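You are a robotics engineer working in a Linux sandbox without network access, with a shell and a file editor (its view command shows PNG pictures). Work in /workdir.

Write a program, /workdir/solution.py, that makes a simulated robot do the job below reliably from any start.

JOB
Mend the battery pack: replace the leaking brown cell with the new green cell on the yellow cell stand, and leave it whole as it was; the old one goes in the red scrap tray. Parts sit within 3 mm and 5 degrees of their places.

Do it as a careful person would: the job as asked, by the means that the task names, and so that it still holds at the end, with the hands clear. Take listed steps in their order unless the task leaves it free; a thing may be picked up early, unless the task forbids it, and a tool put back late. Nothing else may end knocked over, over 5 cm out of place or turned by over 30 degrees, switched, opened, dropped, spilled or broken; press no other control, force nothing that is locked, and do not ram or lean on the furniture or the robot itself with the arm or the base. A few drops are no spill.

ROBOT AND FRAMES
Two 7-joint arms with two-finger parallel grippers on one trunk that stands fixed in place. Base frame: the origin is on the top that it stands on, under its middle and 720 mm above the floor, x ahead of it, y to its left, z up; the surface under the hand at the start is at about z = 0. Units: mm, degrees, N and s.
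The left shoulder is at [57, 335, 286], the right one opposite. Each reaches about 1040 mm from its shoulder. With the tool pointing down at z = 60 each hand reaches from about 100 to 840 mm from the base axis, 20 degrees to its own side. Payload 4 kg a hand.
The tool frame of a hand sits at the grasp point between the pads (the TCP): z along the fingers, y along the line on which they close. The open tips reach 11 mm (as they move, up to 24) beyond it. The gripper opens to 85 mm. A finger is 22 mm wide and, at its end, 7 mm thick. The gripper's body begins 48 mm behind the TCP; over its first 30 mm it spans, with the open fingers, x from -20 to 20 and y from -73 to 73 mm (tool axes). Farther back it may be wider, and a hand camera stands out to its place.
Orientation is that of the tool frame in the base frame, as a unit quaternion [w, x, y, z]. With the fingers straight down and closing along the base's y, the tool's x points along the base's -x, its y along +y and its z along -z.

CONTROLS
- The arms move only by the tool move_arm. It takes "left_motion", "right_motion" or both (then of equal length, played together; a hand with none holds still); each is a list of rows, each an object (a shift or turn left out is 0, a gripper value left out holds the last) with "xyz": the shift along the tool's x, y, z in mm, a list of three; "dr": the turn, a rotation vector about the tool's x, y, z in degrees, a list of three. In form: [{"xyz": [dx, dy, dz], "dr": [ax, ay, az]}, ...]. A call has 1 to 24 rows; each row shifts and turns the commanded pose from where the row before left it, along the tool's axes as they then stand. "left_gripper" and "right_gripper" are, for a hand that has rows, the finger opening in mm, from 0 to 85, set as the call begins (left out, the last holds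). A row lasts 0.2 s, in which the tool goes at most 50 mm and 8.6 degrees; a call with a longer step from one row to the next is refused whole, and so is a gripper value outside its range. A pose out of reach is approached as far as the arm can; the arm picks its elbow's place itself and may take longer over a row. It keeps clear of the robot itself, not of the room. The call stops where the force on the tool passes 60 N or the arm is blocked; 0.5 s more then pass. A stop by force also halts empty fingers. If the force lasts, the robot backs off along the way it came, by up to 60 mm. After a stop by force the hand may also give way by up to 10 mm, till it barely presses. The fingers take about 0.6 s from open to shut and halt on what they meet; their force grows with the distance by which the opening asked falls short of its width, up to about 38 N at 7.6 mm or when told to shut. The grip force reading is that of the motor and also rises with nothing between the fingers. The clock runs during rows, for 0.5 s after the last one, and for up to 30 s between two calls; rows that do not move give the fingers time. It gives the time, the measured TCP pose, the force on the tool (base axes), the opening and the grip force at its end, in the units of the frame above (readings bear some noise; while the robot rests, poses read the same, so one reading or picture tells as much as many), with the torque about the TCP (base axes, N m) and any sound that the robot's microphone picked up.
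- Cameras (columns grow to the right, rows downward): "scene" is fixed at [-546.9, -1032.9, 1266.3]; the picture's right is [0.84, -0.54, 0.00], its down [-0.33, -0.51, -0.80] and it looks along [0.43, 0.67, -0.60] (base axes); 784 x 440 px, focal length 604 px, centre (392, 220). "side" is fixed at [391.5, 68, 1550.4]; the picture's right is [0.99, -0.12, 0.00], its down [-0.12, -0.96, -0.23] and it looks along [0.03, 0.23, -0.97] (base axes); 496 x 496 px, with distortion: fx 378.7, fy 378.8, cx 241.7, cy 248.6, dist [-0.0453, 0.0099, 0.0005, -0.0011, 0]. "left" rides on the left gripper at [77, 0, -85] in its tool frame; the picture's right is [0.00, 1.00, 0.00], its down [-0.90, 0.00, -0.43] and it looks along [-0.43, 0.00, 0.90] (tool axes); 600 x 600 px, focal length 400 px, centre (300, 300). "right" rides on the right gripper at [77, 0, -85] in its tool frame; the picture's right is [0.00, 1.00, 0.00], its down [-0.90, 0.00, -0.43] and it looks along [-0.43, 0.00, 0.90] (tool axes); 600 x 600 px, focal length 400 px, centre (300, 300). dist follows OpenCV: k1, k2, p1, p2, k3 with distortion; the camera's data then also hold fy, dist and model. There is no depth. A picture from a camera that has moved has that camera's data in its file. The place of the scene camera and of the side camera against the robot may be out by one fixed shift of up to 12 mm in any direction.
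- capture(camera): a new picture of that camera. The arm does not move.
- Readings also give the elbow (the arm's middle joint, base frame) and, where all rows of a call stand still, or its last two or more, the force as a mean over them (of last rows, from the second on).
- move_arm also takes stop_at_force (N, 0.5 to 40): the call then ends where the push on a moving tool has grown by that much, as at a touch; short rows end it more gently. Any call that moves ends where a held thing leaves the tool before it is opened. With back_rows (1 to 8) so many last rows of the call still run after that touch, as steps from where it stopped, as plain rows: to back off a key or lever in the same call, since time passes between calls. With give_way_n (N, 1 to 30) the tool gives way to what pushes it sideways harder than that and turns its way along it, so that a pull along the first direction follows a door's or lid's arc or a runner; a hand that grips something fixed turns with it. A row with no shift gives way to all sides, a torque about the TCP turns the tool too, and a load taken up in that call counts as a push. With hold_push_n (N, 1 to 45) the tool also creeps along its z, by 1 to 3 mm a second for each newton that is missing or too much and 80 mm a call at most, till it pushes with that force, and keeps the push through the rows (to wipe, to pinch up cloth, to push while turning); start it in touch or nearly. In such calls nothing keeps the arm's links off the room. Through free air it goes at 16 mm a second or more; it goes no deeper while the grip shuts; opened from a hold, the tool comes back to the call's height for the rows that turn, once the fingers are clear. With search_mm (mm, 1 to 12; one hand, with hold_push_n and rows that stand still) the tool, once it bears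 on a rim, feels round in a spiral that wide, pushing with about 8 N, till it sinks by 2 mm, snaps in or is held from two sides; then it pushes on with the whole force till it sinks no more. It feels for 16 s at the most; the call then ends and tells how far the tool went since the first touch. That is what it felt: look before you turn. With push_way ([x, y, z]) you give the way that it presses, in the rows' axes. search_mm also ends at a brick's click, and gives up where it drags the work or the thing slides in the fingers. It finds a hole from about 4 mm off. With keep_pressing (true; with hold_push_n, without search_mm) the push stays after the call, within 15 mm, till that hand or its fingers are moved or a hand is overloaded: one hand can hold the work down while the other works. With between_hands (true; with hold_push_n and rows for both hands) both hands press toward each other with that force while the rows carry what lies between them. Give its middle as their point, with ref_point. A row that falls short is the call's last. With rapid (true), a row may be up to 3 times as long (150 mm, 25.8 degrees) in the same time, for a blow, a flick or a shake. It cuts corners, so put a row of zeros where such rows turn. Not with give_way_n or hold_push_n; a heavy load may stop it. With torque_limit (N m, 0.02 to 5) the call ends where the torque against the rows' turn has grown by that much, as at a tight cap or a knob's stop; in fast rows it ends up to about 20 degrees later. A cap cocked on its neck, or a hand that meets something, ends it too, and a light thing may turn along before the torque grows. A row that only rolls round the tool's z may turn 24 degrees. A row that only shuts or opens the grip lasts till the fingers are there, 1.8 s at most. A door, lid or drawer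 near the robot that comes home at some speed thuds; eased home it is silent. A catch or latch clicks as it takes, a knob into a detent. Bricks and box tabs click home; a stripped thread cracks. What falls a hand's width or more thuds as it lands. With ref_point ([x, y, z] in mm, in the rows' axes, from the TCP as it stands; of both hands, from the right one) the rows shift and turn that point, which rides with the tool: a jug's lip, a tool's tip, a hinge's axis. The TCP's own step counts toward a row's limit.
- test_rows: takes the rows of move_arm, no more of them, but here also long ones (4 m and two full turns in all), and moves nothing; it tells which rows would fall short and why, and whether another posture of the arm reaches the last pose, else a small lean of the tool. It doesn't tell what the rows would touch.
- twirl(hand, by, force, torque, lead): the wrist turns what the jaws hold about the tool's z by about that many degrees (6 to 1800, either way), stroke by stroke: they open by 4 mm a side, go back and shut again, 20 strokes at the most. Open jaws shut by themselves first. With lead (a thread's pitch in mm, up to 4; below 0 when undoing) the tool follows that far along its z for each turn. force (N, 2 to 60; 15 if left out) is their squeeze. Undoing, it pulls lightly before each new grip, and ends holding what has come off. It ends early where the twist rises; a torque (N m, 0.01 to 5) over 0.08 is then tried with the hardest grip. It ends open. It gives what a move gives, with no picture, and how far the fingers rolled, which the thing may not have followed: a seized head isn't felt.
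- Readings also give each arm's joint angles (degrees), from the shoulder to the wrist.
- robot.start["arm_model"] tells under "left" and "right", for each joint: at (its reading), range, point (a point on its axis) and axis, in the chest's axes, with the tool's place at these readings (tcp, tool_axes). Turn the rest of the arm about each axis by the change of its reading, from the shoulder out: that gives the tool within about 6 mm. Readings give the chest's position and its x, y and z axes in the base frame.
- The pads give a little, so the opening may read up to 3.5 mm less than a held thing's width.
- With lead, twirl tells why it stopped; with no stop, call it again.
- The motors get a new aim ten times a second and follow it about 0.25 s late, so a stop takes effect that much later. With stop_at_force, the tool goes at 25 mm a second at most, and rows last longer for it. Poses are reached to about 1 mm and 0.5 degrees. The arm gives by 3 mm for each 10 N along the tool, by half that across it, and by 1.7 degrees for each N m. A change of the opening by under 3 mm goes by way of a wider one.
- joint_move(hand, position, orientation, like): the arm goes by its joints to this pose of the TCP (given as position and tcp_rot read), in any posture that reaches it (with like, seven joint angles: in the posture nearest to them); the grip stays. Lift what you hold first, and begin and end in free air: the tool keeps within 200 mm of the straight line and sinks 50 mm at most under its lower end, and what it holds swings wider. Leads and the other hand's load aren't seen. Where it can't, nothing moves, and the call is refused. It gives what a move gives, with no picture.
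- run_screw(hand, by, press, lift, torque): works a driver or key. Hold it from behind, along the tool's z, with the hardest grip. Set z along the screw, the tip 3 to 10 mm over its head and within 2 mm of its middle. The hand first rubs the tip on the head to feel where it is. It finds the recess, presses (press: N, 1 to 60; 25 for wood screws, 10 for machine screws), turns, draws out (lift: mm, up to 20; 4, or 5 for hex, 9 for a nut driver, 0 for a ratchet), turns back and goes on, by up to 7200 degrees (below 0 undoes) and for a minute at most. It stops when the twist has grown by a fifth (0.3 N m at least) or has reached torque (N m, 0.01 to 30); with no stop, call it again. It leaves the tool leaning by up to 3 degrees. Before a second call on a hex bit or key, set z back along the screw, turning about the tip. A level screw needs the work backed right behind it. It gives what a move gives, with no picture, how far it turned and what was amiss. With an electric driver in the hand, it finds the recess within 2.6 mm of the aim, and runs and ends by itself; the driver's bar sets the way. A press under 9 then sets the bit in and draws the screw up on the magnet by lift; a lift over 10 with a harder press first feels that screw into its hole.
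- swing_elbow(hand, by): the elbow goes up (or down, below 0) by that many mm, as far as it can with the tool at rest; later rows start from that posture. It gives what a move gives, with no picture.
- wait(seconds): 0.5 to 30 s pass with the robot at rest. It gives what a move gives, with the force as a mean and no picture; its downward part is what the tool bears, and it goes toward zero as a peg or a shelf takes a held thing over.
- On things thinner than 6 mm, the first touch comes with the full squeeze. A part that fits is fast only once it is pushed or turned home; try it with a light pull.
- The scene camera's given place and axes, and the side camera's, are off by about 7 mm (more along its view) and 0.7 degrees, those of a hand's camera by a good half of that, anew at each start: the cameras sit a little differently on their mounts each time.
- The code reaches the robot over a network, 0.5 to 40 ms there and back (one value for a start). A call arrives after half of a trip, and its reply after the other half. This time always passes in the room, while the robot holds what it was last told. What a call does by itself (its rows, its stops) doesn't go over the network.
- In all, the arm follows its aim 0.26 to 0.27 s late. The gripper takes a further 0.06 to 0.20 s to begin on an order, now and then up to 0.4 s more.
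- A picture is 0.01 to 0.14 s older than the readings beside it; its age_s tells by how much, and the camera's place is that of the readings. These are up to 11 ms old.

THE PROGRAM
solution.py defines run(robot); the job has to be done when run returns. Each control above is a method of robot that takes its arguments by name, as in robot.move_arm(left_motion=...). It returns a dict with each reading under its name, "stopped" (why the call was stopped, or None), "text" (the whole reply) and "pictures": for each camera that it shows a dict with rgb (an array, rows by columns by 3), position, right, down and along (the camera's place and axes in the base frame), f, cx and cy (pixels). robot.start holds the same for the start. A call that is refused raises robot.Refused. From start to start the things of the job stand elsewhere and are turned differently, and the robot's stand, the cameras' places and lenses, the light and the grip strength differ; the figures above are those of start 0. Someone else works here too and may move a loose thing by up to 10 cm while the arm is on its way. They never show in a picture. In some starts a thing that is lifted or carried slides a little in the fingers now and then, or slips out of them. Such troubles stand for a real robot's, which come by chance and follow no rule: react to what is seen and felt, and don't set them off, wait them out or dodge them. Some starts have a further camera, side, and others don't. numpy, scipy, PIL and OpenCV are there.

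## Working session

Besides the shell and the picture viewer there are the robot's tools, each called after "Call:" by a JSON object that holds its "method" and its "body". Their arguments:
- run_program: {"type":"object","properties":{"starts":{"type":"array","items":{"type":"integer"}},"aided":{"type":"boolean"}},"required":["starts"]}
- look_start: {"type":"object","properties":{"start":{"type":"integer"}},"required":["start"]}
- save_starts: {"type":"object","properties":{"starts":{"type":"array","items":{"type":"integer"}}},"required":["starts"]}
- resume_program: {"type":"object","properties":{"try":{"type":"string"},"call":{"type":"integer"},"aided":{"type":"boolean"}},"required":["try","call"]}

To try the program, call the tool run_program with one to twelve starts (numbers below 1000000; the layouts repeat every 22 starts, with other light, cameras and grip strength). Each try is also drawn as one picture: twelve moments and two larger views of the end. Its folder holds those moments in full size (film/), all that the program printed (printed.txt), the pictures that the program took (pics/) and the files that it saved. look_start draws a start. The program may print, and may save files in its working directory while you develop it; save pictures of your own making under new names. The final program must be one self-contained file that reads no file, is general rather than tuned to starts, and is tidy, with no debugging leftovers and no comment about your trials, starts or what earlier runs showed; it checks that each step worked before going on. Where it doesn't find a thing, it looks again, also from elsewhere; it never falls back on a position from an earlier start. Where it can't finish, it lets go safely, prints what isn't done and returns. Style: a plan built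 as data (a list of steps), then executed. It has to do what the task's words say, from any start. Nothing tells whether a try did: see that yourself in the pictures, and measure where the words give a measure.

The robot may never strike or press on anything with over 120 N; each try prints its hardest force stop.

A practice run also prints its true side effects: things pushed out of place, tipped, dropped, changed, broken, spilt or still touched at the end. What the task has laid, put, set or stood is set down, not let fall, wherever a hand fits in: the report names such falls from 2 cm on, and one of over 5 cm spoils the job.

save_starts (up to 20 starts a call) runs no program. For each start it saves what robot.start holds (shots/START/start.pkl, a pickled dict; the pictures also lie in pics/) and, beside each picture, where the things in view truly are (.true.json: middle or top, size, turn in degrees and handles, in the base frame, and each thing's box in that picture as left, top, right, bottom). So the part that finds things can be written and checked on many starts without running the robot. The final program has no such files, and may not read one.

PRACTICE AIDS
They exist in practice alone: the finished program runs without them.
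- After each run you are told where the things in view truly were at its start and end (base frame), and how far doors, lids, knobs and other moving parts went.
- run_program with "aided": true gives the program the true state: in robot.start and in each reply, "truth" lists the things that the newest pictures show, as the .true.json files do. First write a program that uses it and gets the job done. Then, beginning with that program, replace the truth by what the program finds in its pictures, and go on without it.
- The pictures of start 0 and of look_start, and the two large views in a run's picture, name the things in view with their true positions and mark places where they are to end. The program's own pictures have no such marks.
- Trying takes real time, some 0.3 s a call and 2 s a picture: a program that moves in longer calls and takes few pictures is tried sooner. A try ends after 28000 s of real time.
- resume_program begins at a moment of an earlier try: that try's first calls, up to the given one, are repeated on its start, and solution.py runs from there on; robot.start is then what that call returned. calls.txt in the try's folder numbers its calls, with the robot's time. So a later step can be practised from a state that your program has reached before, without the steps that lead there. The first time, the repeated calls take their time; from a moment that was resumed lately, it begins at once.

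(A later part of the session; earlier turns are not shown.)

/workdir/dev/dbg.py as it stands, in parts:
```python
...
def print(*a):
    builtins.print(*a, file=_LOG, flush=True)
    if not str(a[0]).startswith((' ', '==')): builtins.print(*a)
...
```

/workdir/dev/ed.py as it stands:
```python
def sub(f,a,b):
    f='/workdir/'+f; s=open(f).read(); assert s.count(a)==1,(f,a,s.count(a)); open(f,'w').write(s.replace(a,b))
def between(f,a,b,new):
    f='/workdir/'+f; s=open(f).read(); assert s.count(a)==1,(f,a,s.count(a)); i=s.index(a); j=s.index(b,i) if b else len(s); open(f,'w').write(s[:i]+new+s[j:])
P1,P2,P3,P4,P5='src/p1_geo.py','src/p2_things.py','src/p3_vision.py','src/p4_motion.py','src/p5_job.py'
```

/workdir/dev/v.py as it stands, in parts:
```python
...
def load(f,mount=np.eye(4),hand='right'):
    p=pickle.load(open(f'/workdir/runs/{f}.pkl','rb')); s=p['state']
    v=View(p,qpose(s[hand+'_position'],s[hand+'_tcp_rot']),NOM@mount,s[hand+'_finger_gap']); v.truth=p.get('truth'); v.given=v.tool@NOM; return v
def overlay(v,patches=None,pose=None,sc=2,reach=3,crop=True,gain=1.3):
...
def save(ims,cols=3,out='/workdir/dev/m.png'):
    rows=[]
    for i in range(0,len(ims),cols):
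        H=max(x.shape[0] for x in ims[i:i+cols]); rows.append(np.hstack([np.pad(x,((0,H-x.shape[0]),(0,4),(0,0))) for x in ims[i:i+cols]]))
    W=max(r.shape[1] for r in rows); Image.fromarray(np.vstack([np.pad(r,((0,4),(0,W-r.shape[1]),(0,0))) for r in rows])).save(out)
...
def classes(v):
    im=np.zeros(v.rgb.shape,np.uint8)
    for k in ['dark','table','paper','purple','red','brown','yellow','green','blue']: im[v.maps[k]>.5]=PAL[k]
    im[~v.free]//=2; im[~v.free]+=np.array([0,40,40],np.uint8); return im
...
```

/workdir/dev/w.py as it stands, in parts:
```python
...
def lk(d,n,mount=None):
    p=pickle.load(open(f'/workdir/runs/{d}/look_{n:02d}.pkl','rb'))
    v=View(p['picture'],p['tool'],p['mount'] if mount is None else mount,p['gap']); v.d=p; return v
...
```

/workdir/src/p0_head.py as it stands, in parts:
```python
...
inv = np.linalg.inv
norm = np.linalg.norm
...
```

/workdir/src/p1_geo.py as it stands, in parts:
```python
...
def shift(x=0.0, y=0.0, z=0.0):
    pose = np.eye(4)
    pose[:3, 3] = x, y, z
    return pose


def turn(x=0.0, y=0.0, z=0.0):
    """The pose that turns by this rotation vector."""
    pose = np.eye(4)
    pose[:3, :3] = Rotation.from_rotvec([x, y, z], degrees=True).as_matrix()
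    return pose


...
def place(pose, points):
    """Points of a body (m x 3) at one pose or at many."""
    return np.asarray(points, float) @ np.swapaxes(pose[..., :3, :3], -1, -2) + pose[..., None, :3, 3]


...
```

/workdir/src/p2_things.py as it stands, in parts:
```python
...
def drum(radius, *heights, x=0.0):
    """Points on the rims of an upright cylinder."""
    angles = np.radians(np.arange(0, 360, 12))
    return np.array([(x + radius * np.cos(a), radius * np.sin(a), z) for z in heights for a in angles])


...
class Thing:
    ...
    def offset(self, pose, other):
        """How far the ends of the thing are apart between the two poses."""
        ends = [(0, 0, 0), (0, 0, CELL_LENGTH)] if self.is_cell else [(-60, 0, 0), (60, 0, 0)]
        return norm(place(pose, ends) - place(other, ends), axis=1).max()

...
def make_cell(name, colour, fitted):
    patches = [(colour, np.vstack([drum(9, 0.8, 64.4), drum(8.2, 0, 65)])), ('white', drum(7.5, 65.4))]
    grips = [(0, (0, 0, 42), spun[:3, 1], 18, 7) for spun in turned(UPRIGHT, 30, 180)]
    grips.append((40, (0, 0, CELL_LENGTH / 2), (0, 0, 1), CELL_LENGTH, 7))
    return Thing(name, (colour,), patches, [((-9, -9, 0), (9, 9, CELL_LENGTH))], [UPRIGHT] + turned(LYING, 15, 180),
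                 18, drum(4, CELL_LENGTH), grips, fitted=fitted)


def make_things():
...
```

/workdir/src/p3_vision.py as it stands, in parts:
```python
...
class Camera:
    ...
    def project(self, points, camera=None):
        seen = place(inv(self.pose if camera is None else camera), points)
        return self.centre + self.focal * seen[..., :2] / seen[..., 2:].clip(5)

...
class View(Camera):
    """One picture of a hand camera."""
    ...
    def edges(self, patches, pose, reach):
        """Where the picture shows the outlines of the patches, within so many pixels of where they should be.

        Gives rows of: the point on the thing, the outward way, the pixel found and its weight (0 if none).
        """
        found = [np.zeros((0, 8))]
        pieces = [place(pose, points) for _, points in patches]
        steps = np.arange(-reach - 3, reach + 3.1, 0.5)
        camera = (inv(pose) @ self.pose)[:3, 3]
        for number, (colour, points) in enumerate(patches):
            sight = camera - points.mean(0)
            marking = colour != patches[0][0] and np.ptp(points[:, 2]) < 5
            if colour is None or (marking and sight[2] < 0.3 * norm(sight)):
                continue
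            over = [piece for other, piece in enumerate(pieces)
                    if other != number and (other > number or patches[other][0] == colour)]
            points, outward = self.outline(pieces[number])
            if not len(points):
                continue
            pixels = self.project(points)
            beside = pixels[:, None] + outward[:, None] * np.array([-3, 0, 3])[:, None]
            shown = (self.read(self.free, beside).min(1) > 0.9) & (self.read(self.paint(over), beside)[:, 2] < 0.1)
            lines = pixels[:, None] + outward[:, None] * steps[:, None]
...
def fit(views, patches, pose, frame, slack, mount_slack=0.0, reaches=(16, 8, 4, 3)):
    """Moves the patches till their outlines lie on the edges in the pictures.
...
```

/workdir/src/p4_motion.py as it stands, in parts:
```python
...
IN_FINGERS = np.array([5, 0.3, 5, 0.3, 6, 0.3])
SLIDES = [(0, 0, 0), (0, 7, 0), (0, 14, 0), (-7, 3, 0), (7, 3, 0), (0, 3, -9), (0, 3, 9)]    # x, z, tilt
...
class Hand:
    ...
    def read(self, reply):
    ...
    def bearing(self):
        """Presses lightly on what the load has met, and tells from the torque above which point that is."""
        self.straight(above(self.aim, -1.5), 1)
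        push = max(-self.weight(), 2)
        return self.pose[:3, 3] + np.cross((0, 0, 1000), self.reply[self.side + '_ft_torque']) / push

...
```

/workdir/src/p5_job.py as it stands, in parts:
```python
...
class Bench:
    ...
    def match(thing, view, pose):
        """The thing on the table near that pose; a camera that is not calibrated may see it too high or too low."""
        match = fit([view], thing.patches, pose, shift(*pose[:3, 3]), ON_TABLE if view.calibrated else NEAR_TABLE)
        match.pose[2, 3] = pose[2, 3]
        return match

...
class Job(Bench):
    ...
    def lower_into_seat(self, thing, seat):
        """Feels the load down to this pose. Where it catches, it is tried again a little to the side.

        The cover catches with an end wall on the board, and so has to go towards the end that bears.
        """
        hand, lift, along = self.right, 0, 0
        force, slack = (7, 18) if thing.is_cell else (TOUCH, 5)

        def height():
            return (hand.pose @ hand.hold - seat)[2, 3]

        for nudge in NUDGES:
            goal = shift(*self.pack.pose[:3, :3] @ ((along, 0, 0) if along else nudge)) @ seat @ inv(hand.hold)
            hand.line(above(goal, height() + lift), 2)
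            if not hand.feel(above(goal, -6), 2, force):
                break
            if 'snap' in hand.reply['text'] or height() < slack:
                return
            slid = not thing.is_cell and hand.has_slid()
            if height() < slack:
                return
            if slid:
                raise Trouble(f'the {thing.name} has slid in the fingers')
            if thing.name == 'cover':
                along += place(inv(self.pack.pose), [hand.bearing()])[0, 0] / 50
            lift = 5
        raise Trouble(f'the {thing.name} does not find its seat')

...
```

Call:
{"method": "run_program", "body": {"starts": [0,1,3,5], "aided": true}}

```text
start 0: the program ran to its end; ended at 558 s after 367 calls; force stops 0; side effects: none; picture: runs/032_start0/film.png
truly, at the start (base frame, mm): battery pack case middle [150.0, 48.0, 39.0], turned -106.0 degrees; green cell middle [248.0, 41.0, 33.0], turned -26.0 degrees; pack cover middle [155.0, 65.0, 61.0], turned -106.0 degrees; red scrap tray top [60.0, -170.0, 3.0], turned -90.0 degrees; leaflet middle [393.0, 160.0, 133.0], turned -93.0 degrees; yellow cell stand middle [180.0, -125.0, 10.0], turned -90.0 degrees
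truly, at the end (base frame, mm): battery pack case middle [148.0, 50.0, 39.0], turned -106.0 degrees; green cell middle [146.0, 45.0, 37.0], turned 23.0 degrees; pack cover middle [152.0, 67.0, 61.0], turned -107.0 degrees; leaking brown cell middle [50.0, -180.0, 12.0], turned -39.0 degrees; red scrap tray top [60.0, -170.0, 3.0], turned -90.0 degrees; alcohol bottle cap middle [280.0, -660.0, 117.0], turned 90.0 degrees; parts washing cup middle [320.0, -560.0, 25.0], turned 90.0 degrees; cleaning alcohol bottle middle [280.0, -660.0, 58.0], turned 90.0 degrees; dusting brush middle [148.0, -515.0, 4.0], turned 10.0 degrees; blackened fuse middle [150.0, -400.0, 3.0], turned 100.0 degrees
truly, parts that move: spares drawer slides from 0 (shut) to 280 (open) mm: 0 at the start, 0 to 0 on the way, 0 at the end; tool drawer slides from 0 (shut) to 280 (open) mm: 0 at the start, 0 to 0 on the way, 0 at the end
The pack is mended.

start 1: the program ran to its end; ended at 593 s after 381 calls; force stops 0; side effects: none; picture: runs/032_start1/film.png
truly, at the start (base frame, mm): battery pack case middle [126.0, 15.0, 39.0], turned -111.0 degrees; green cell middle [242.0, -5.0, 33.0], turned 158.0 degrees; pack cover middle [132.0, 31.0, 61.0], turned -111.0 degrees; red scrap tray top [60.0, -170.0, 3.0], turned -90.0 degrees; leaflet middle [396.0, 69.0, 133.0], turned -88.0 degrees; yellow cell stand middle [180.0, -125.0, 10.0], turned -90.0 degrees
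truly, at the end (base frame, mm): battery pack case middle [126.0, 15.0, 39.0], turned -111.0 degrees; green cell middle [149.0, 75.0, 37.0], turned -111.0 degrees; green cell middle [140.0, 53.0, 37.0], turned -111.0 degrees; green cell middle [132.0, 32.0, 37.0], turned -111.0 degrees; green cell middle [124.0, 10.0, 37.0], turned 26.0 degrees; green cell middle [116.0, -12.0, 37.0], turned -111.0 degrees; blue contact board middle [132.0, 32.0, 76.0], turned -111.0 degrees; pack cover middle [132.0, 31.0, 61.0], turned -111.0 degrees; leaking brown cell middle [56.0, -188.0, 12.0], turned 140.0 degrees; red scrap tray top [60.0, -170.0, 3.0], turned -90.0 degrees; alcohol bottle cap middle [280.0, -660.0, 117.0], turned 90.0 degrees; parts washing cup middle [320.0, -560.0, 25.0], turned 90.0 degrees; cleaning alcohol bottle middle [280.0, -660.0, 58.0], turned 90.0 degrees; dusting brush middle [148.0, -515.0, 4.0], turned 10.0 degrees; blackened fuse middle [150.0, -400.0, 3.0], turned 100.0 degrees
truly, parts that move: spares drawer slides from 0 (shut) to 280 (open) mm: 0 at the start, 0 to 0 on the way, 0 at the end; tool drawer slides from 0 (shut) to 280 (open) mm: 0 at the start, 0 to 0 on the way, 0 at the end
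The pack is mended.

start 3: the program ran to its end; ended at 561 s after 365 calls; force stops 0; side effects: none; picture: runs/032_start3/film.png
truly, at the start (base frame, mm): battery pack case middle [175.0, 170.0, 39.0], turned -88.0 degrees; green cell middle [209.0, -7.0, 33.0], turned -6.0 degrees; pack cover middle [174.0, 187.0, 61.0], turned -88.0 degrees; red scrap tray top [60.0, -170.0, 3.0], turned -90.0 degrees; leaflet middle [400.0, 99.0, 133.0], turned -90.0 degrees; soldering station switch middle [764.0, 669.0, 47.0], slid to 0.0 (shut 0.0, open 8.0); yellow cell stand middle [180.0, -125.0, 10.0], turned -90.0 degrees; soldering station plug middle [774.0, 500.0, 20.0], turned 90.0 degrees; soldering heat dial middle [808.0, 667.0, 48.0], turned to 0.0 degrees (shut 0.0, open 120.0); soldering station middle [788.0, 635.0, 12.0], turned -180.0 degrees; soldering station cord middle [818.0, 516.0, 38.0]
truly, at the end (base frame, mm): battery pack case middle [176.0, 170.0, 39.0], turned -88.0 degrees; pack cover middle [175.0, 187.0, 61.0], turned -88.0 degrees; leaking brown cell middle [51.0, -192.0, 12.0], turned -41.0 degrees; red scrap tray top [60.0, -170.0, 3.0], turned -90.0 degrees; alcohol bottle cap middle [280.0, -660.0, 117.0], turned 90.0 degrees; parts washing cup middle [320.0, -560.0, 25.0], turned 90.0 degrees; cleaning alcohol bottle middle [280.0, -660.0, 58.0], turned 90.0 degrees; dusting brush middle [148.0, -515.0, 4.0], turned 10.0 degrees; blackened fuse middle [150.0, -400.0, 3.0], turned 100.0 degrees
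truly, parts that move: soldering station switch slides from 0 (shut) to 8 (open) mm: 0 at the start, 0 to 0 on the way, 0 at the end; soldering heat dial turns from 0 (shut) to 120 (open) degrees: 0 at the start, 0 to 0 on the way, 0 at the end; spares drawer slides from 0 (shut) to 280 (open) mm: 0 at the start, 0 to 0 on the way, 0 at the end; tool drawer slides from 0 (shut) to 280 (open) mm: 0 at the start, 0 to 0 on the way, 0 at the end
The pack is mended.

start 5: the program ran to its end; ended at 325 s after 153 calls; force stops 0; side effects: none; picture: runs/032_start5/film.png
truly, at the start (base frame, mm): battery pack case middle [121.0, 44.0, 39.0], turned -88.0 degrees; green cell middle [153.0, -203.0, 33.0], turned -57.0 degrees; pack cover middle [121.0, 61.0, 61.0], turned -88.0 degrees; red scrap tray top [60.0, -170.0, 3.0], turned -90.0 degrees; leaflet middle [393.0, 188.0, 133.0], turned -78.0 degrees; yellow cell stand middle [180.0, -125.0, 10.0], turned -90.0 degrees
truly, at the end (base frame, mm): battery pack case middle [122.0, 44.0, 39.0], turned -89.0 degrees; green cell middle [121.0, 62.0, 37.0], turned -88.0 degrees; green cell middle [153.0, -203.0, 33.0], turned -57.0 degrees; green cell middle [122.0, 16.0, 37.0], turned -89.0 degrees; blue contact board middle [214.0, 75.0, 7.0], turned -90.0 degrees; pack cover middle [365.0, -150.0, 31.0], turned 0.0 degrees; leaking brown cell middle [352.0, -260.0, 9.0], turned -108.0 degrees; red scrap tray top [60.0, -170.0, 3.0], turned -90.0 degrees; alcohol bottle cap middle [280.0, -660.0, 117.0], turned 90.0 degrees; parts washing cup middle [320.0, -560.0, 25.0], turned 90.0 degrees; cleaning alcohol bottle middle [280.0, -660.0, 58.0], turned 90.0 degrees; dusting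 brush middle [148.0, -515.0, 4.0], turned 10.0 degrees; blackened fuse middle [150.0, -400.0, 3.0], turned 100.0 degrees
truly, parts that move: spares drawer slides from 0 (shut) to 280 (open) mm: 0 at the start, 0 to 0 on the way, 0 at the end; tool drawer slides from 0 (shut) to 280 (open) mm: 0 at the start, 0 to 0 on the way, 0 at the end
put the leaking cell in the scrap tray: the old cell did not touch down
put the leaking cell in the scrap tray: the old cell did not touch down
put the leaking cell in the scrap tray: the old cell did not touch down
put the leaking cell in the scrap tray: the old cell did not touch down
put the leaking cell in the scrap tray: the old cell did not touch down
put the leaking cell in the scrap tray: the old cell did not touch down
Not done: put the leaking cell in the scrap tray; fit the new cell; fit the contact board; fit the cover; press the cover home and try it; take the hands away
```

```bash
cd /workdir && sed -n '/find the leaking cell t/,$p' runs/032_start5/log.txt | cut -c1-200 | head -40; for s in 0 1 3; do grep 'probe' runs/032_start$s/log.txt | sed 's/[][]/ /g' | awk '$2=="cover"{printf "%s,%s:%s(%s) ", $13,$14,substr($20,1,1),$27} $2=="new"{printf "%s,%s:%s%s ", $12,$13,substr($17,1,1),($17=="True"?int($14):"")} END{print "\n"}'; done; ls runs/032*/under* 
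```

```text
== find the leaking cell t154 c80
  #16 pack 0.96 n285 [121.5  44.   39. ] err [0.5 0.  0. ] yaw -88.7/-89.0 tilt 0.0/0
== put the leaking cell in the scrap tray t157 c84
  #17 pack 0.97 n192 [121.8  45.3  39. ] err [0.8 1.3 0. ] yaw -88.8/-89.0 tilt 0.0/0
   grasp right old cell gap 17.6 tcp [122.2  41.9  65.3] lean 25 F[-0.1  0.4  0.1]
  #18 held old cell 0.48 n60 d [-3.5 -0.1 10.5  0.1 -2.3 -0. ] [120.8  31.7 117.4] err [-0.2 -7.3 -7.6] yaw -88.6/-89.0 tilt 2.3/0
  #19 held old cell 0.45 n57 d [-6.5 -0.2  4.1  0.1  5.6 -0. ] [121.1  37.4 123.1] err [ -0.9 -10.6  -9.9] yaw -88.6/-89.0 tilt 5.6/3
  #20 held old cell 0.46 n58 d [-2.9  0.  -0.3 -0.1  2.8  0.1] [  55.1 -176.8   70.9] err [ -0.9  -1.8 -15.1] yaw 49.5/49.0 tilt 64.9/59
  #20 tray 0.99 n170 [  60.2 -169.8    3. ] err [ 0.2  0.2 -0. ] yaw 90.0/-90.0 tilt 0.0/None
put the leaking cell in the scrap tray: the old cell did not touch down
== put the leaking cell in the scrap tray t200 c103
  #21 held old cell 0.66 n62 d [-3.3 -0.1  3.  -0.1  2.7  0. ] [  57.7 -177.3   68. ] err [  0.7  -1.3 -18. ] yaw 69.9/69.0 tilt 64.5/56
  #21 tray 0.99 n169 [  60.  -169.7    3. ] err [-0.   0.3 -0. ] yaw 89.9/-90.0 tilt 0.0/None
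put the leaking cell in the scrap tray: the old cell did not touch down
== put the leaking cell in the scrap tray t218 c110
  #22 held old cell 0.60 n55 d [-1.3  0.1  0.8 -0.1  0.7  0.1] [  60.1 -186.4   70.4] err [  0.1  -0.4 -19.6] yaw 89.9/89.0 tilt 62.5/53
  #22 tray 0.92 n141 [  59.8 -169.3    3. ] err [-0.2  0.7 -0. ] yaw 90.1/-90.0 tilt 0.0/None
put the leaking cell in the scrap tray: the old cell did not touch down
== put the leaking cell in the scrap tray t235 c117
  #23 held old cell 0.70 n64 d [-1.  -0.2  0.3 -0.   1.2  0. ] [  54.7 -175.    70.7] err [  0.7  -0.  -19.3] yaw 50.5/50.0 tilt 63.1/53
  #23 tray 0.99 n184 [  60.  -169.8    3. ] err [-0.   0.2 -0. ] yaw 89.8/-90.0 tilt 0.0/None
put the leaking cell in the scrap tray: the old cell did not touch down
== put the leaking cell in the scrap tray t268 c127
  #24 held old cell 0.58 n51 d [-1.1  0.1  0.1 -0.2  1.2  0.1] [  59.2 -177.8   71.2] err [  0.2   0.2 -19.8] yaw 90.0/89.0 tilt 63.1/52
  #24 tray 0.92 n169 [  59.9 -169.9    3. ] err [-0.1  0.1 -0. ] yaw 89.8/-90.0 tilt 0.0/None
put the leaking cell in the scrap tray: the old cell did not touch down
== put the leaking cell in the scrap tray t287 c135
  #25 held old cell 0.43 n39 d [-3.3  0.2 -0.2 -0.2  4.2  0.2] [  59.6 -187.2   71.3] err [  0.6   0.8 -19.7] yaw 88.9/89.0 tilt 66.4/51
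  #25 tray 0.92 n142 [  60.1 -169.9    3. ] err [ 0.1  0.1 -0. ] yaw 89.8/-90.0 tilt 0.0/None
put the leaking cell in the scrap tray: the old cell did not touch down
  #26 held old cell 0.33 n42 d [-0.3  0.1  0.8 -0.1 -0.4  0.1] [ 314.  -250.7   77. ] err [-19.    0.3  -7. ] yaw 179.9/180.0 tilt 0.6/16
   t315 c149 right [ 343.7 -250.9   60.3] F[-0.1 -0.7  0.3] gap 17.6 touch
Not done: put the leaking cell in the scrap tray; fit the new cell; fit the contact board; fit the cover; press the cover home and try it; take the hands away
0.5,-0.4:F 0.7,-0.5:F 1.1,0.2:F 1.8,-1.:F 3.5,-0.1:F 0.1,-0.8:T26 -2.5,0.4:T26 -3.5,-0.7:T26 -2.,1.4:T26 0.5,-0.1:T25 -0.5,2.1:T26 -0.5,0.9:T24 0.5,0.3:T24 0.3,-0.8:T24 -0.9,-3.5:F 0.1,1.:F(-8.7) 0.6,2.:F(14.3) 2.,0.1:F(31.6) 2.2,0.5:T(252.) 2.3,-0.2:T(148.5) 0.6,-0.3:T(-116.9) -1.4,0.3:T(-322.8) -1.9,0.8:T(-388.9) -4.2,-0.2:T(-168.5) -0.3,0.5:F(33.4) 0.2,1.7:F(-35.4) -0.9,2.:T(-160.9) 1.1,4.2:F(26.9) 0.,-0.2:F(16.3) 0.8,-1.2:T(24.) -0.1,-2.9:T(-31.6) 0.7,-4.1:F(24.9) 

0.8,-0.6:F 1.8,0.3:F 1.7,-1.:F 2.7,-0.3:F 3.2,-0.1:F 0.5,0.3:T27 -1.9,-0.1:T27 -3.6,-0.7:T28 -2.4,0.9:T27 -1.3,-0.3:T27 0.,2.3:T27 0.4,2.9:T28 -1.4,-1.9:T28 0.9,-0.9:F 1.5,-1.:F -0.1,-0.2:F(14.5) 1.1,0.1:T(124.7) 1.6,-0.6:F(-83.4) 1.6,0.7:T(191.1) 2.4,-0.3:T(196.3) 0.2,0.2:T(-40.9) -1.1,0.:F(-44.5) -1.9,-0.9:T(-269.7) -2.8,0.2:T(-284.2) -0.2,0.9:F(10.9) -1.4,2.7:F(-3.6) -0.6,4.1:F(-16.6) -1.4,4.7:F(0.) -1.3,-0.2:F(-46.6) -0.1,-2.:F(10.9) -0.4,-3.4:F(-9.3) -1.,-2.9:F(2.) 

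0.1,0.4:F 0.9,0.:F 1.9,0.7:F 2.4,-0.1:F 2.7,0.1:F -0.6,0.5:T25 -2.,0.3:T25 -2.5,-0.7:T25 -3.2,-0.:T25 0.1,0.8:T25 0.5,2.5:F 0.5,3.1:F -1.,-0.6:T25 0.1,-1.4:T25 0.8,-3.1:T25 0.5,0.3:F(-40.) 0.9,0.1:F(11.1) 1.5,-0.2:T(201.3) 1.8,0.6:T(169.2) 3.6,-0.3:T(279.5) -0.8,-0.7:T(-230.6) -1.1,0.7:T(-119.6) -1.7,-0.1:T(-110.3) -3.6,0.6:T(-250.9) -0.4,0.4:T(-209.9) -0.4,2.2:T(-189.1) 1.1,2.9:F(51.1) 0.2,3.8:F(-39.2) 0.9,-1.:F(1.1) -0.2,-1.9:T(42.2) 1.6,-2.5:F(60.) 0.9,-4.2:F(-10.) 

runs/032_start1/under_board_0.pkl
runs/032_start1/under_cover_0.pkl
```

```bash
cd /workdir && cat > dev/t.py <<'E'
exec(open('/workdir/dev/w.py').read())
ims=[]
h0=lk('032_start5',18).d['hold']
for n in (18,19,20,21):
    v=lk('032_start5',n); t=make_things()['old cell']; T=v.d['tool']
    ms=[fit([v],t.patches,T@shift(x,0,z)@turn(y=k)@h0,T,IN_FINGERS) for x,z,k in SLIDES]
    print([(round(float(m.share),2),int(m.count),round(float(t.offset(m.pose,T@h0)),1)) for m in ms])
    m=max(ms,key=lambda m:m.merit)
    a=overlay(v,t.patches,m.pose,sc=3,gain=1.5,crop=False)[800:1450,700:1100]; b=overlay(v,t.patches,T@h0,sc=3,gain=1.5,crop=False)[800:1450,700:1100]
    ims+=[a,b]
    if n<20: ims.append(cv2.resize(classes(v),None,fx=3,fy=3,interpolation=cv2.INTER_NEAREST)[800:1450,700:1100])
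save(ims,5)
E
python dev/t.py
```

```text
[(0.46, 58, 12.1), (0.48, 59, 12.8), (0.39, 48, 21.5), (0.39, 52, 21.2), (0.42, 52, 10.9), (0.42, 52, 11.6), (0.43, 54, 12.6)]
[(0.42, 52, 12.3), (0.44, 55, 12.7), (0.41, 50, 21.7), (0.39, 49, 12.1), (0.4, 50, 10.8), (0.44, 54, 11.9), (0.4, 51, 12.5)]
[(0.64, 82, 3.1), (0.47, 59, 13.4), (0.46, 56, 21.2), (0.64, 83, 3.1), (0.39, 49, 11.6), (0.64, 83, 3.1), (0.44, 55, 13.1)]
[(0.62, 79, 2.8), (0.44, 55, 12.5), (0.4, 49, 21.5), (0.62, 80, 2.8), (0.39, 46, 15.5), (0.63, 81, 2.8), (0.45, 57, 11.9)]
```

View /workdir/dev/m.png

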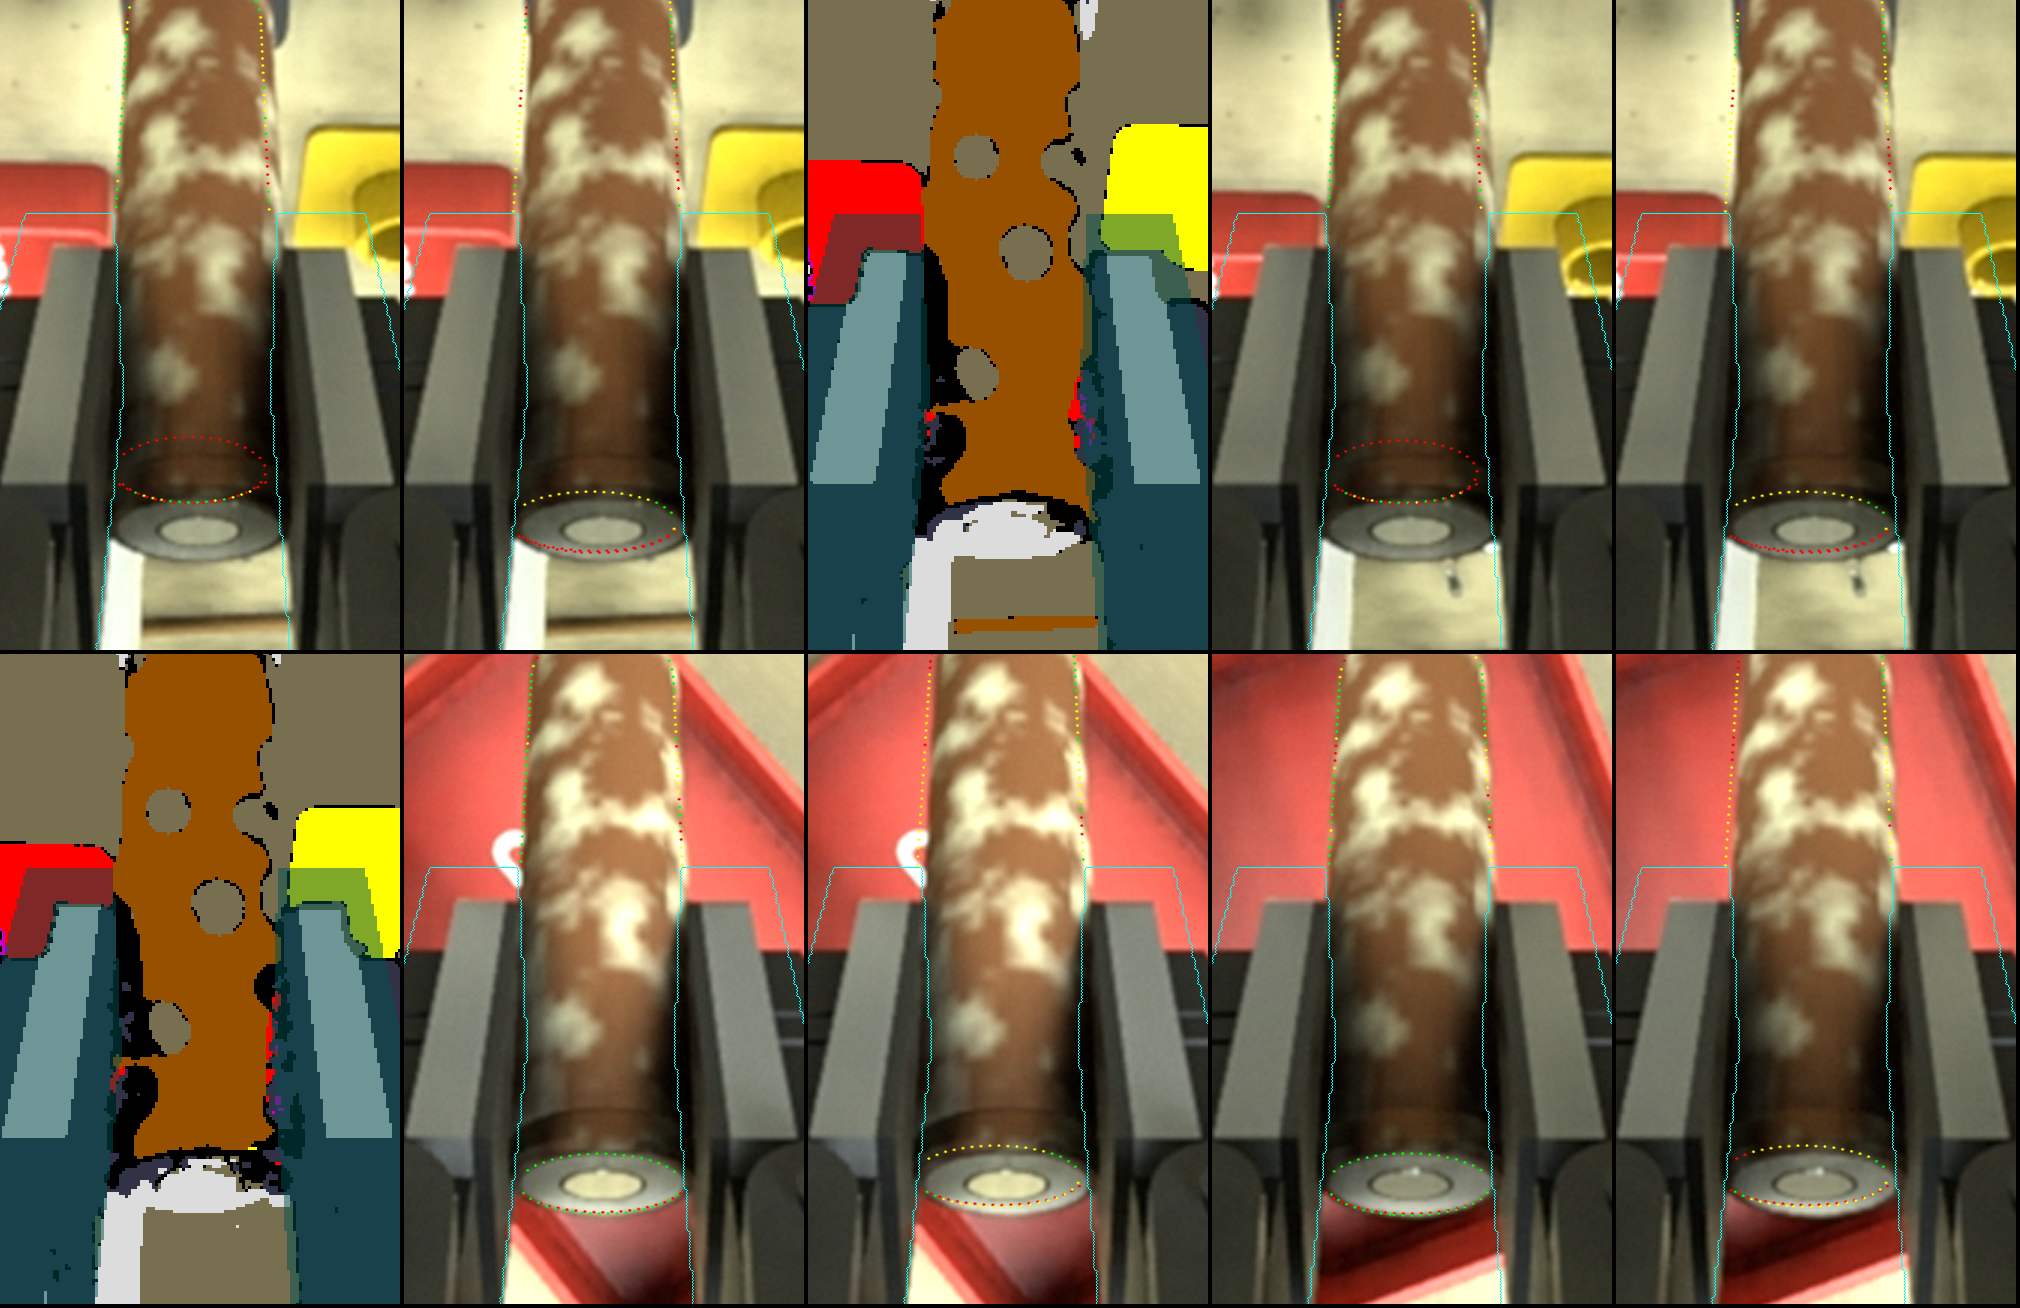

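```bash
cd /workdir && cat > dev/t.py <<'E'
exec(open('/workdir/dev/ed.py').read())
sub(P3,'''        camera = (inv(pose) @ self.pose)[:3, 3]
        for number, (colour, points) in enumerate(patches):
            sight = camera - points.mean(0)
            marking = colour != patches[0][0] and np.ptp(points[:, 2]) < 5
            if colour is None or (marking and sight[2] < 0.3 * norm(sight)):
                continue
''','''        for number, (colour, _) in enumerate(patches):
            if colour is None:
                continue
''')
sub(P3,'''        found = [np.zeros((0, 8))]
        pieces =''','''        def hidden(colour, points):
            """Whether this is a flat marking that faces away."""
            sight = (inv(pose) @ self.pose)[:3, 3] - points.mean(0)
            return colour != patches[0][0] and np.ptp(points[:, 2]) < 5 and sight[2] < 0.2 * norm(sight)

        patches = [patch for patch in patches if not hidden(*patch)]
        found = [np.zeros((0, 8))]
        pieces =''')
sub(P2,'''drum(8.2, 0, 65)])), ('white', drum(7.5, 65.4))]''','''drum(8.2, 0, 65)])), (None, drum(13, 65)),
               ('white', drum(7.5, 65.4))]''')
sub(P5,'''                along += place(inv(self.pack.pose), [hand.bearing()])[0, 0] / 50
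''','''                end, middle = place(inv(self.pack.pose), [hand.bearing(), (hand.pose @ hand.hold)[:3, 3]])[:, 0]
                along = middle + end / 55
''')
E
python dev/t.py
cat > dev/hs.py <<'E'
# held statistics against the truth
exec(open('/workdir/dev/w.py').read())
N={'cover':'pack cover','board':'blue contact board','new cell':'green cell','old cell':'brown'}; C={'cover':31,'board':7,'new cell':32.5,'old cell':32.5}
what=sys.argv[1]; res=[]
for f in sorted(glob.glob('/workdir/runs/0[23][0-9]_*/look_*.pkl')):
    if f[14:17]<'022' or f[14:17] in('024','026','027','029','031'): continue
    p=pickle.load(open(f,'rb')); n=int(f[-6:-4])
    if not p.get('load') or what not in p['load'] or not p['calibrated'] or not p['truth']: continue
    T=p['tool']; t=make_things()[p['load']]; c=place(T@p['hold'],[(0,0,C[t.name])])[0]
    ts=[np.array(x['centre']) for x in p['truth'] if N[t.name] in x['name'] and 'centre' in x]
    if not ts: continue
    tc=min(ts,key=lambda x:norm(x-c))
    if norm(tc-c)>(8 if '032_start5' in f or '030_start10' in f or '030_start4' in f else 25): continue
    if t.name=='new cell' and p['poses']['pack'] is not None and c[2]<80 and norm(c[:2]-(p['poses']['pack']@p['seat'])[:2,3])<10: continue
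    v=View(p['picture'],T,p['mount'],p['gap'])
    m=max((fit([v],t.patches,T@shift(x,0,z)@turn(y=k)@p['hold'],T,IN_FINGERS) for x,z,k in SLIDES),key=lambda m:m.merit)
    e=norm(place(m.pose,[(0,0,C[t.name])])[0]-tc)
    res.append((float(m.share),float(e),float(t.offset(m.pose,T@p['hold'])),float(norm(c-tc)),f[14:-4].replace('look_','').replace('start','')))
r=np.array([x[:4] for x in res]); np.set_printoptions(precision=2)
print(len(r),'share pct',np.percentile(r[:,0],[0,5,25,50]),'err pct',np.percentile(r[:,1],[50,90,100]))
print('worst',[(round(x[0],2),round(x[1],1),x[4]) for x in sorted(res,key=lambda x:-x[1])[:6]])
print('accepted',[(round(x[0],2),round(x[3],1),'->',round(x[1],1)) for x in res if x[0]>.45 and x[2]>7-6*x[0]])
E
python dev/hs.py 'old cell' & python dev/hs.py 'new cell'; wait
```

```text
46 share pct [0.59 0.72 0.78 0.82] err pct [0.9  1.58 3.13]
worst [(0.63, 3.1, '032_5/18'), (0.76, 1.8, '025_49/16'), (0.59, 1.7, '032_1/18'), (0.74, 1.6, '032_0/19'), (0.75, 1.6, '032_0/18'), (0.73, 1.6, '025_45/16')]
accepted [(0.75, 1.7, '->', 1.4), (0.89, 11.8, '->', 0.7), (0.93, 1.1, '->', 0.9), (0.95, 0.7, '->', 0.8), (0.78, 8.1, '->', 0.7), (0.72, 2.5, '->', 0.7), (0.76, 2.1, '->', 1.8), (0.74, 1.0, '->', 1.6), (0.63, 1.5, '->', 3.1)]
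59 share pct [0.62 0.73 0.83 0.9 ] err pct [0.79 1.74 6.9 ]
worst [(0.79, 6.9, '032_0/23'), (0.8, 3.6, '032_1/23'), (0.92, 2.3, '032_1/24'), (0.85, 2.2, '030_12/24'), (0.62, 2.2, '030_12/32'), (0.88, 2.0, '030_12/23')]
accepted [(1.0, 1.1, '->', 0.7), (1.0, 0.9, '->', 0.8), (0.98, 11.3, '->', 0.4), (0.89, 0.3, '->', 1.7), (0.9, 1.4, '->', 1.6), (1.0, 0.7, '->', 1.5), (0.9, 0.7, '->', 0.8), (0.9, 1.1, '->', 0.9), (1.0, 0.6, '->', 1.3), (1.0, 0.7, '->', 0.4), (0.99, 0.6, '->', 0.4), (0.96, 1.5, '->', 1.5), (0.62, 0.7, '->', 2.2), (0.87, 3.0, '->', 0.8), (0.79, 0.6, '->', 6.9), (0.84, 6.6, '->', 0.5), (0.8, 1.0, '->', 3.6), (0.92, 3.7, '->', 2.3)]
```

```bash
cd /workdir && cat > dev/t.py <<'E'
exec(open('/workdir/dev/w.py').read())
ims=[]
for d,n in [('032_start0',23),('032_start1',23),('030_start12',32),('030_start12',24)]:
    v=lk(d,n); t=make_things()['new cell']; T=v.d['tool']; h0=v.d['hold']
    ms=[fit([v],t.patches,T@shift(x,0,z)@turn(y=k)@h0,T,IN_FINGERS) for x,z,k in SLIDES]
    print([(round(float(m.share),2),int(m.count),round(float(t.offset(m.pose,T@h0)),1)) for m in ms])
    m=max(ms,key=lambda m:m.merit)
    ims+=[overlay(v,t.patches,m.pose,sc=3,gain=1.5),overlay(v,t.patches,T@h0,sc=3,gain=1.5)]
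save(ims,8)
E
python dev/t.py
```

```text
[(0.79, 61, 7.4), (0.77, 59, 7.1), (0.53, 40, 1.9), (0.77, 59, 7.1), (0.52, 40, 3.2), (0.79, 61, 7.4), (0.76, 57, 7.0)]
[(0.78, 77, 3.1), (0.77, 76, 0.7), (0.77, 75, 1.0), (0.79, 77, 1.1), (0.69, 67, 1.0), (0.8, 78, 5.1), (0.78, 76, 3.3)]
[(0.6, 56, 3.2), (0.63, 54, 0.3), (0.54, 44, 3.8), (0.62, 58, 3.7), (0.56, 47, 3.8), (0.63, 55, 0.1), (0.58, 56, 3.4)]
[(0.85, 57, 0.5), (0.85, 57, 0.5), (0.67, 47, 3.9), (0.85, 57, 0.5), (0.44, 32, 1.1), (0.85, 57, 0.5), (0.85, 57, 0.5)]
```

View /workdir/dev/m.png

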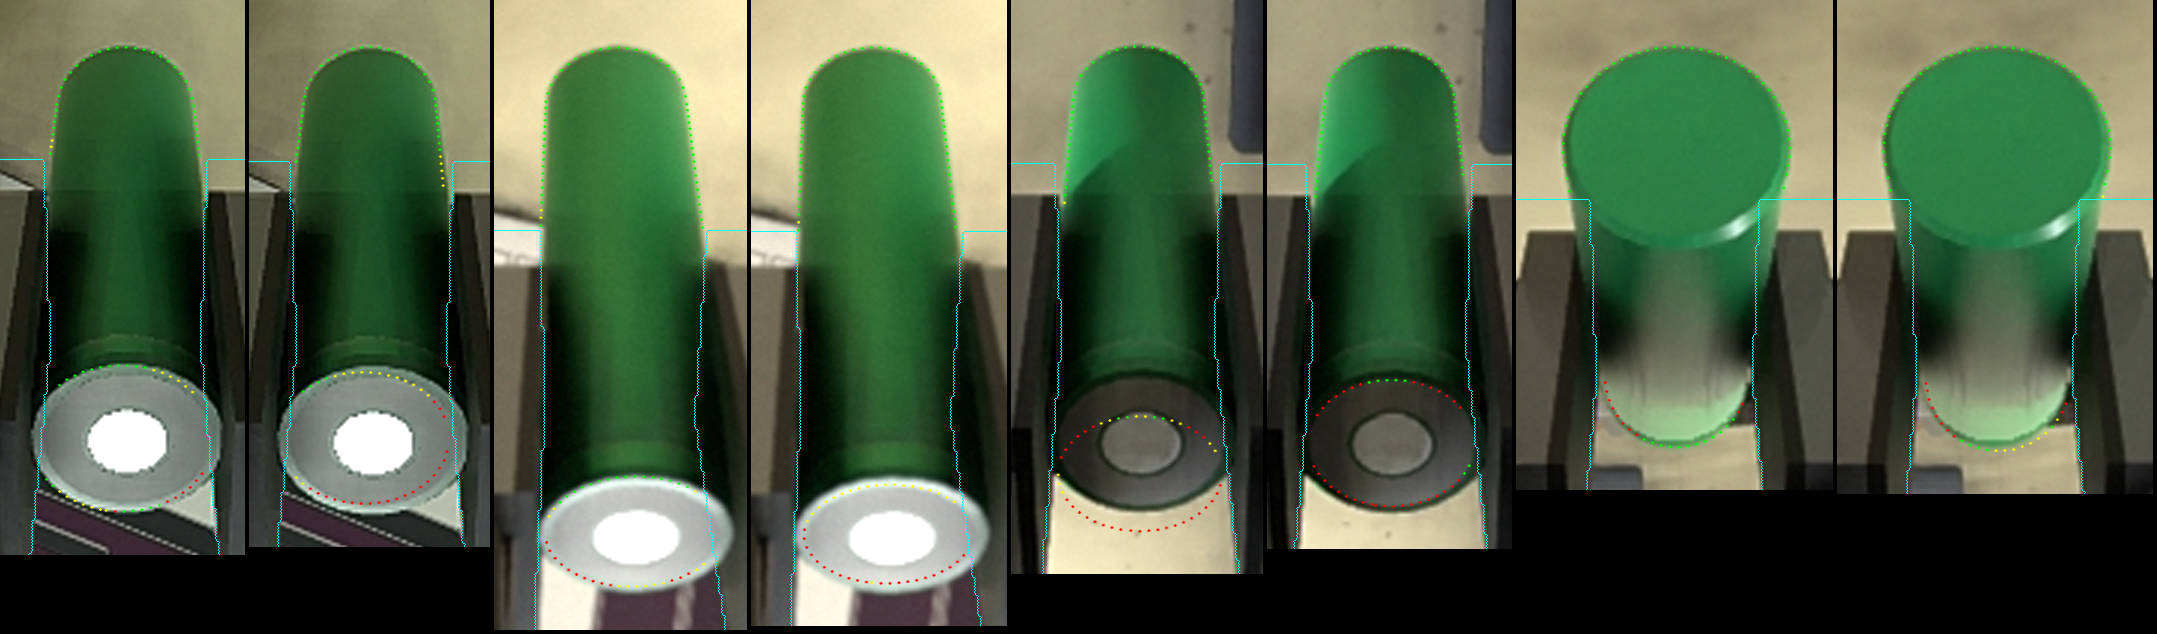

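```bash
cd /workdir && cat > dev/hs.py <<'E'
# held statistics against the truth
exec(open('/workdir/dev/w.py').read())
N={'cover':'pack cover','board':'blue contact board','new cell':'green cell','old cell':'brown'}; C={'cover':31,'board':7,'new cell':32.5,'old cell':32.5}
for what in sys.argv[1:]:
  res=[]
  for f in sorted(glob.glob('/workdir/runs/0[23][0-9]_*/look_*.pkl')):
    if f[14:17]<'022' or f[14:17] in('024','026','027','029','031'): continue
    p=pickle.load(open(f,'rb')); n=int(f[-6:-4])
    if not p.get('load') or what not in p['load'] or not p['calibrated'] or not p['truth']: continue
    T=p['tool']; t=make_things()[p['load']]; c=place(T@p['hold'],[(0,0,C[t.name])])[0]
    ts=[np.array(x['centre']) for x in p['truth'] if N[t.name] in x['name'] and 'centre' in x]
    if not ts: continue
    tc=min(ts,key=lambda x:norm(x-c))
    if t.name=='new cell' and p['poses']['pack'] is not None and c[2]<90 and norm(c[:2]-(p['poses']['pack']@p['seat'])[:2,3])<10: continue
    v=View(p['picture'],T,p['mount'],p['gap']); P=T@p['hold']
    st=fit([v],t.patches,P,T,IN_FINGERS/20,reaches=(4,3))
    m=max((fit([v],t.patches,T@shift(x,0,z)@turn(y=k)@p['hold'],T,IN_FINGERS) for x,z,k in SLIDES),key=lambda m:m.merit)
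    e=norm(place(m.pose,[(0,0,C[t.name])])[0]-tc)
    ends=[(0,0,0),(0,0,65)] if t.is_cell else [(-60,0,0),(60,0,0)]
    px=norm(v.project(place(P,ends))-v.project(place(m.pose,ends)),axis=1).max()
    res.append((float(m.share),float(st.share),float(m.merit/(st.merit+1)),float(px),float(t.offset(m.pose,P)),float(norm(c-tc)),float(e),f[14:-4].replace('look_','').replace('start','')))
  print(what,len(res),'  share steady ratio px off | err before, after')
  for x in sorted(res,key=lambda x:-x[2]):
      if x[5]>2.3 or x[6]>2.5 or (x[2]>1.3 and x[3]>4): print('  %.2f %.2f r%.2f px%.1f off%.1f | %.1f %.1f %s'%x)
E
python dev/hs.py 'old cell' 'new cell' board > dev/a.txt & python dev/hs.py cover > dev/b.txt; wait; cat dev/a.txt dev/b.txt
```

```text
old cell 54   share steady ratio px off | err before, after
  0.89 0.16 r20.11 px12.2 off12.4 | 11.8 0.7 022_4/16
  0.78 0.36 r4.43 px15.1 off8.2 | 8.1 0.7 023_35/16
  0.72 0.35 r3.97 px10.7 off4.5 | 2.5 0.7 025_47/16
  0.63 0.33 r3.28 px4.6 off5.2 | 1.5 3.1 032_5/18
  0.74 0.43 r2.90 px13.8 off21.7 | 18.6 1.6 032_5/22
  0.76 0.46 r2.62 px12.1 off17.1 | 14.9 1.2 032_5/21
  0.77 0.48 r2.47 px16.6 off15.0 | 15.2 1.8 032_5/20
  0.68 0.47 r2.41 px7.8 off20.3 | 19.3 5.4 032_5/26
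  0.83 0.54 r2.38 px13.3 off23.5 | 19.0 1.0 032_5/23
  0.77 0.57 r1.99 px13.2 off23.9 | 19.7 1.5 032_5/24
  0.65 0.49 r1.99 px12.6 off23.7 | 20.0 2.8 032_5/25
  0.54 0.40 r1.70 px18.1 off7.5 | 10.4 5.3 032_5/19
new cell 60   share steady ratio px off | err before, after
  0.82 0.15 r18.24 px4.6 off1.4 | 0.7 0.6 025_55/20
  0.98 0.22 r16.86 px27.4 off11.7 | 11.3 0.4 025_47/20
  0.86 0.21 r12.91 px4.6 off1.3 | 0.9 0.6 022_4/20
  1.00 0.26 r11.60 px4.4 off1.5 | 0.9 0.8 025_44/20
  0.87 0.54 r2.49 px9.9 off2.5 | 3.0 0.8 030_4/24
  0.53 0.26 r2.47 px51.2 off34.5 | 28.6 1.1 030_10/34
  0.84 0.68 r1.49 px1.5 off8.0 | 6.6 0.5 032_0/24
  0.79 0.64 r1.39 px2.0 off7.4 | 0.6 6.9 032_0/23
  0.92 0.88 r1.12 px2.0 off2.1 | 3.7 2.3 032_1/24
  0.80 0.76 r1.06 px1.4 off5.1 | 1.0 3.6 032_1/23
  0.85 0.86 r0.94 px1.3 off0.5 | 2.3 2.2 030_12/24
board 99   share steady ratio px off | err before, after
  1.00 0.21 r19.97 px5.3 off1.6 | 0.9 0.7 022_1/23
  1.00 0.22 r19.23 px4.6 off1.7 | 1.2 0.5 022_1/13
  1.00 0.33 r8.48 px4.1 off2.1 | 0.5 1.8 025_60/14
  0.90 0.36 r6.17 px5.0 off1.8 | 1.3 1.8 030_61/14
  1.00 0.43 r5.42 px9.9 off5.3 | 4.4 1.0 032_3/15
  0.99 0.52 r3.54 px4.0 off2.0 | 1.4 1.8 032_1/14
  1.00 0.67 r2.18 px6.1 off4.1 | 3.6 0.3 023_35/24
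  0.98 0.78 r1.57 px4.2 off1.5 | 1.1 1.2 030_4/14
  0.99 0.80 r1.53 px4.4 off1.9 | 1.1 1.0 025_56/13
  1.00 0.83 r1.43 px4.2 off2.0 | 1.0 2.1 025_60/24
  0.99 0.84 r1.37 px4.3 off2.8 | 3.1 0.9 025_46/13
  1.00 1.00 r0.99 px3.8 off2.5 | 2.5 0.5 023_36/13
cover 113   share steady ratio px off | err before, after
  0.93 0.01 r468.18 px13.6 off9.9 | 10.1 0.6 023_35/27
  0.94 0.09 r96.97 px6.1 off2.1 | 1.6 0.4 030_10/47
  0.75 0.03 r85.64 px102.1 off55.3 | 26.4 2.6 030_4/54
  0.72 0.07 r83.91 px27.1 off22.2 | 22.0 1.1 030_10/48
  0.90 0.11 r65.72 px19.1 off13.4 | 12.8 0.2 022_7/26
  0.68 0.09 r42.78 px5.9 off2.2 | 1.0 0.8 023_28/11
  0.57 0.10 r28.35 px73.2 off28.5 | 14.1 6.1 028_60/15
  0.94 0.20 r19.81 px58.8 off30.6 | 7.9 1.4 025_60/11
  0.70 0.15 r19.02 px10.5 off7.4 | 6.6 0.3 023_34/11
  0.83 0.22 r14.24 px35.2 off18.6 | 5.7 2.0 028_60/13
  0.94 0.26 r12.58 px7.7 off4.3 | 2.5 0.5 022_4/26
  0.91 0.27 r11.03 px12.3 off7.3 | 6.2 0.5 023_36/29
  0.76 0.25 r8.99 px3.4 off2.7 | 2.6 1.1 023_36/11
  0.85 0.28 r8.10 px37.3 off19.8 | 4.8 1.2 028_60/14
  0.68 0.24 r7.82 px4.3 off1.5 | 0.6 1.2 025_61/28
  0.60 0.25 r5.44 px8.0 off5.5 | 4.8 0.8 025_46/11
  0.98 0.52 r3.49 px8.4 off4.4 | 1.6 1.3 025_47/11
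  0.81 0.46 r3.06 px4.8 off1.6 | 1.8 0.7 023_31/29
  0.90 0.57 r2.44 px4.3 off1.5 | 1.2 0.3 022_1/26
  0.95 0.64 r2.26 px7.4 off5.0 | 4.9 0.7 025_47/26
  0.70 0.53 r1.66 px5.4 off1.8 | 1.6 1.4 032_0/11
  0.58 0.49 r1.39 px6.9 off4.9 | 3.9 0.9 028_46/12
  0.75 0.63 r1.38 px14.4 off8.3 | 4.9 2.1 030_4/55
  0.81 0.69 r1.38 px13.9 off7.3 | 1.8 1.0 028_60/12
  0.84 0.72 r1.34 px8.4 off3.2 | 0.7 1.3 028_60/11
  0.95 0.87 r1.19 px10.1 off5.3 | 4.2 0.6 025_49/27
  0.67 0.67 r1.01 px0.4 off0.4 | 2.7 2.5 030_61/35
```

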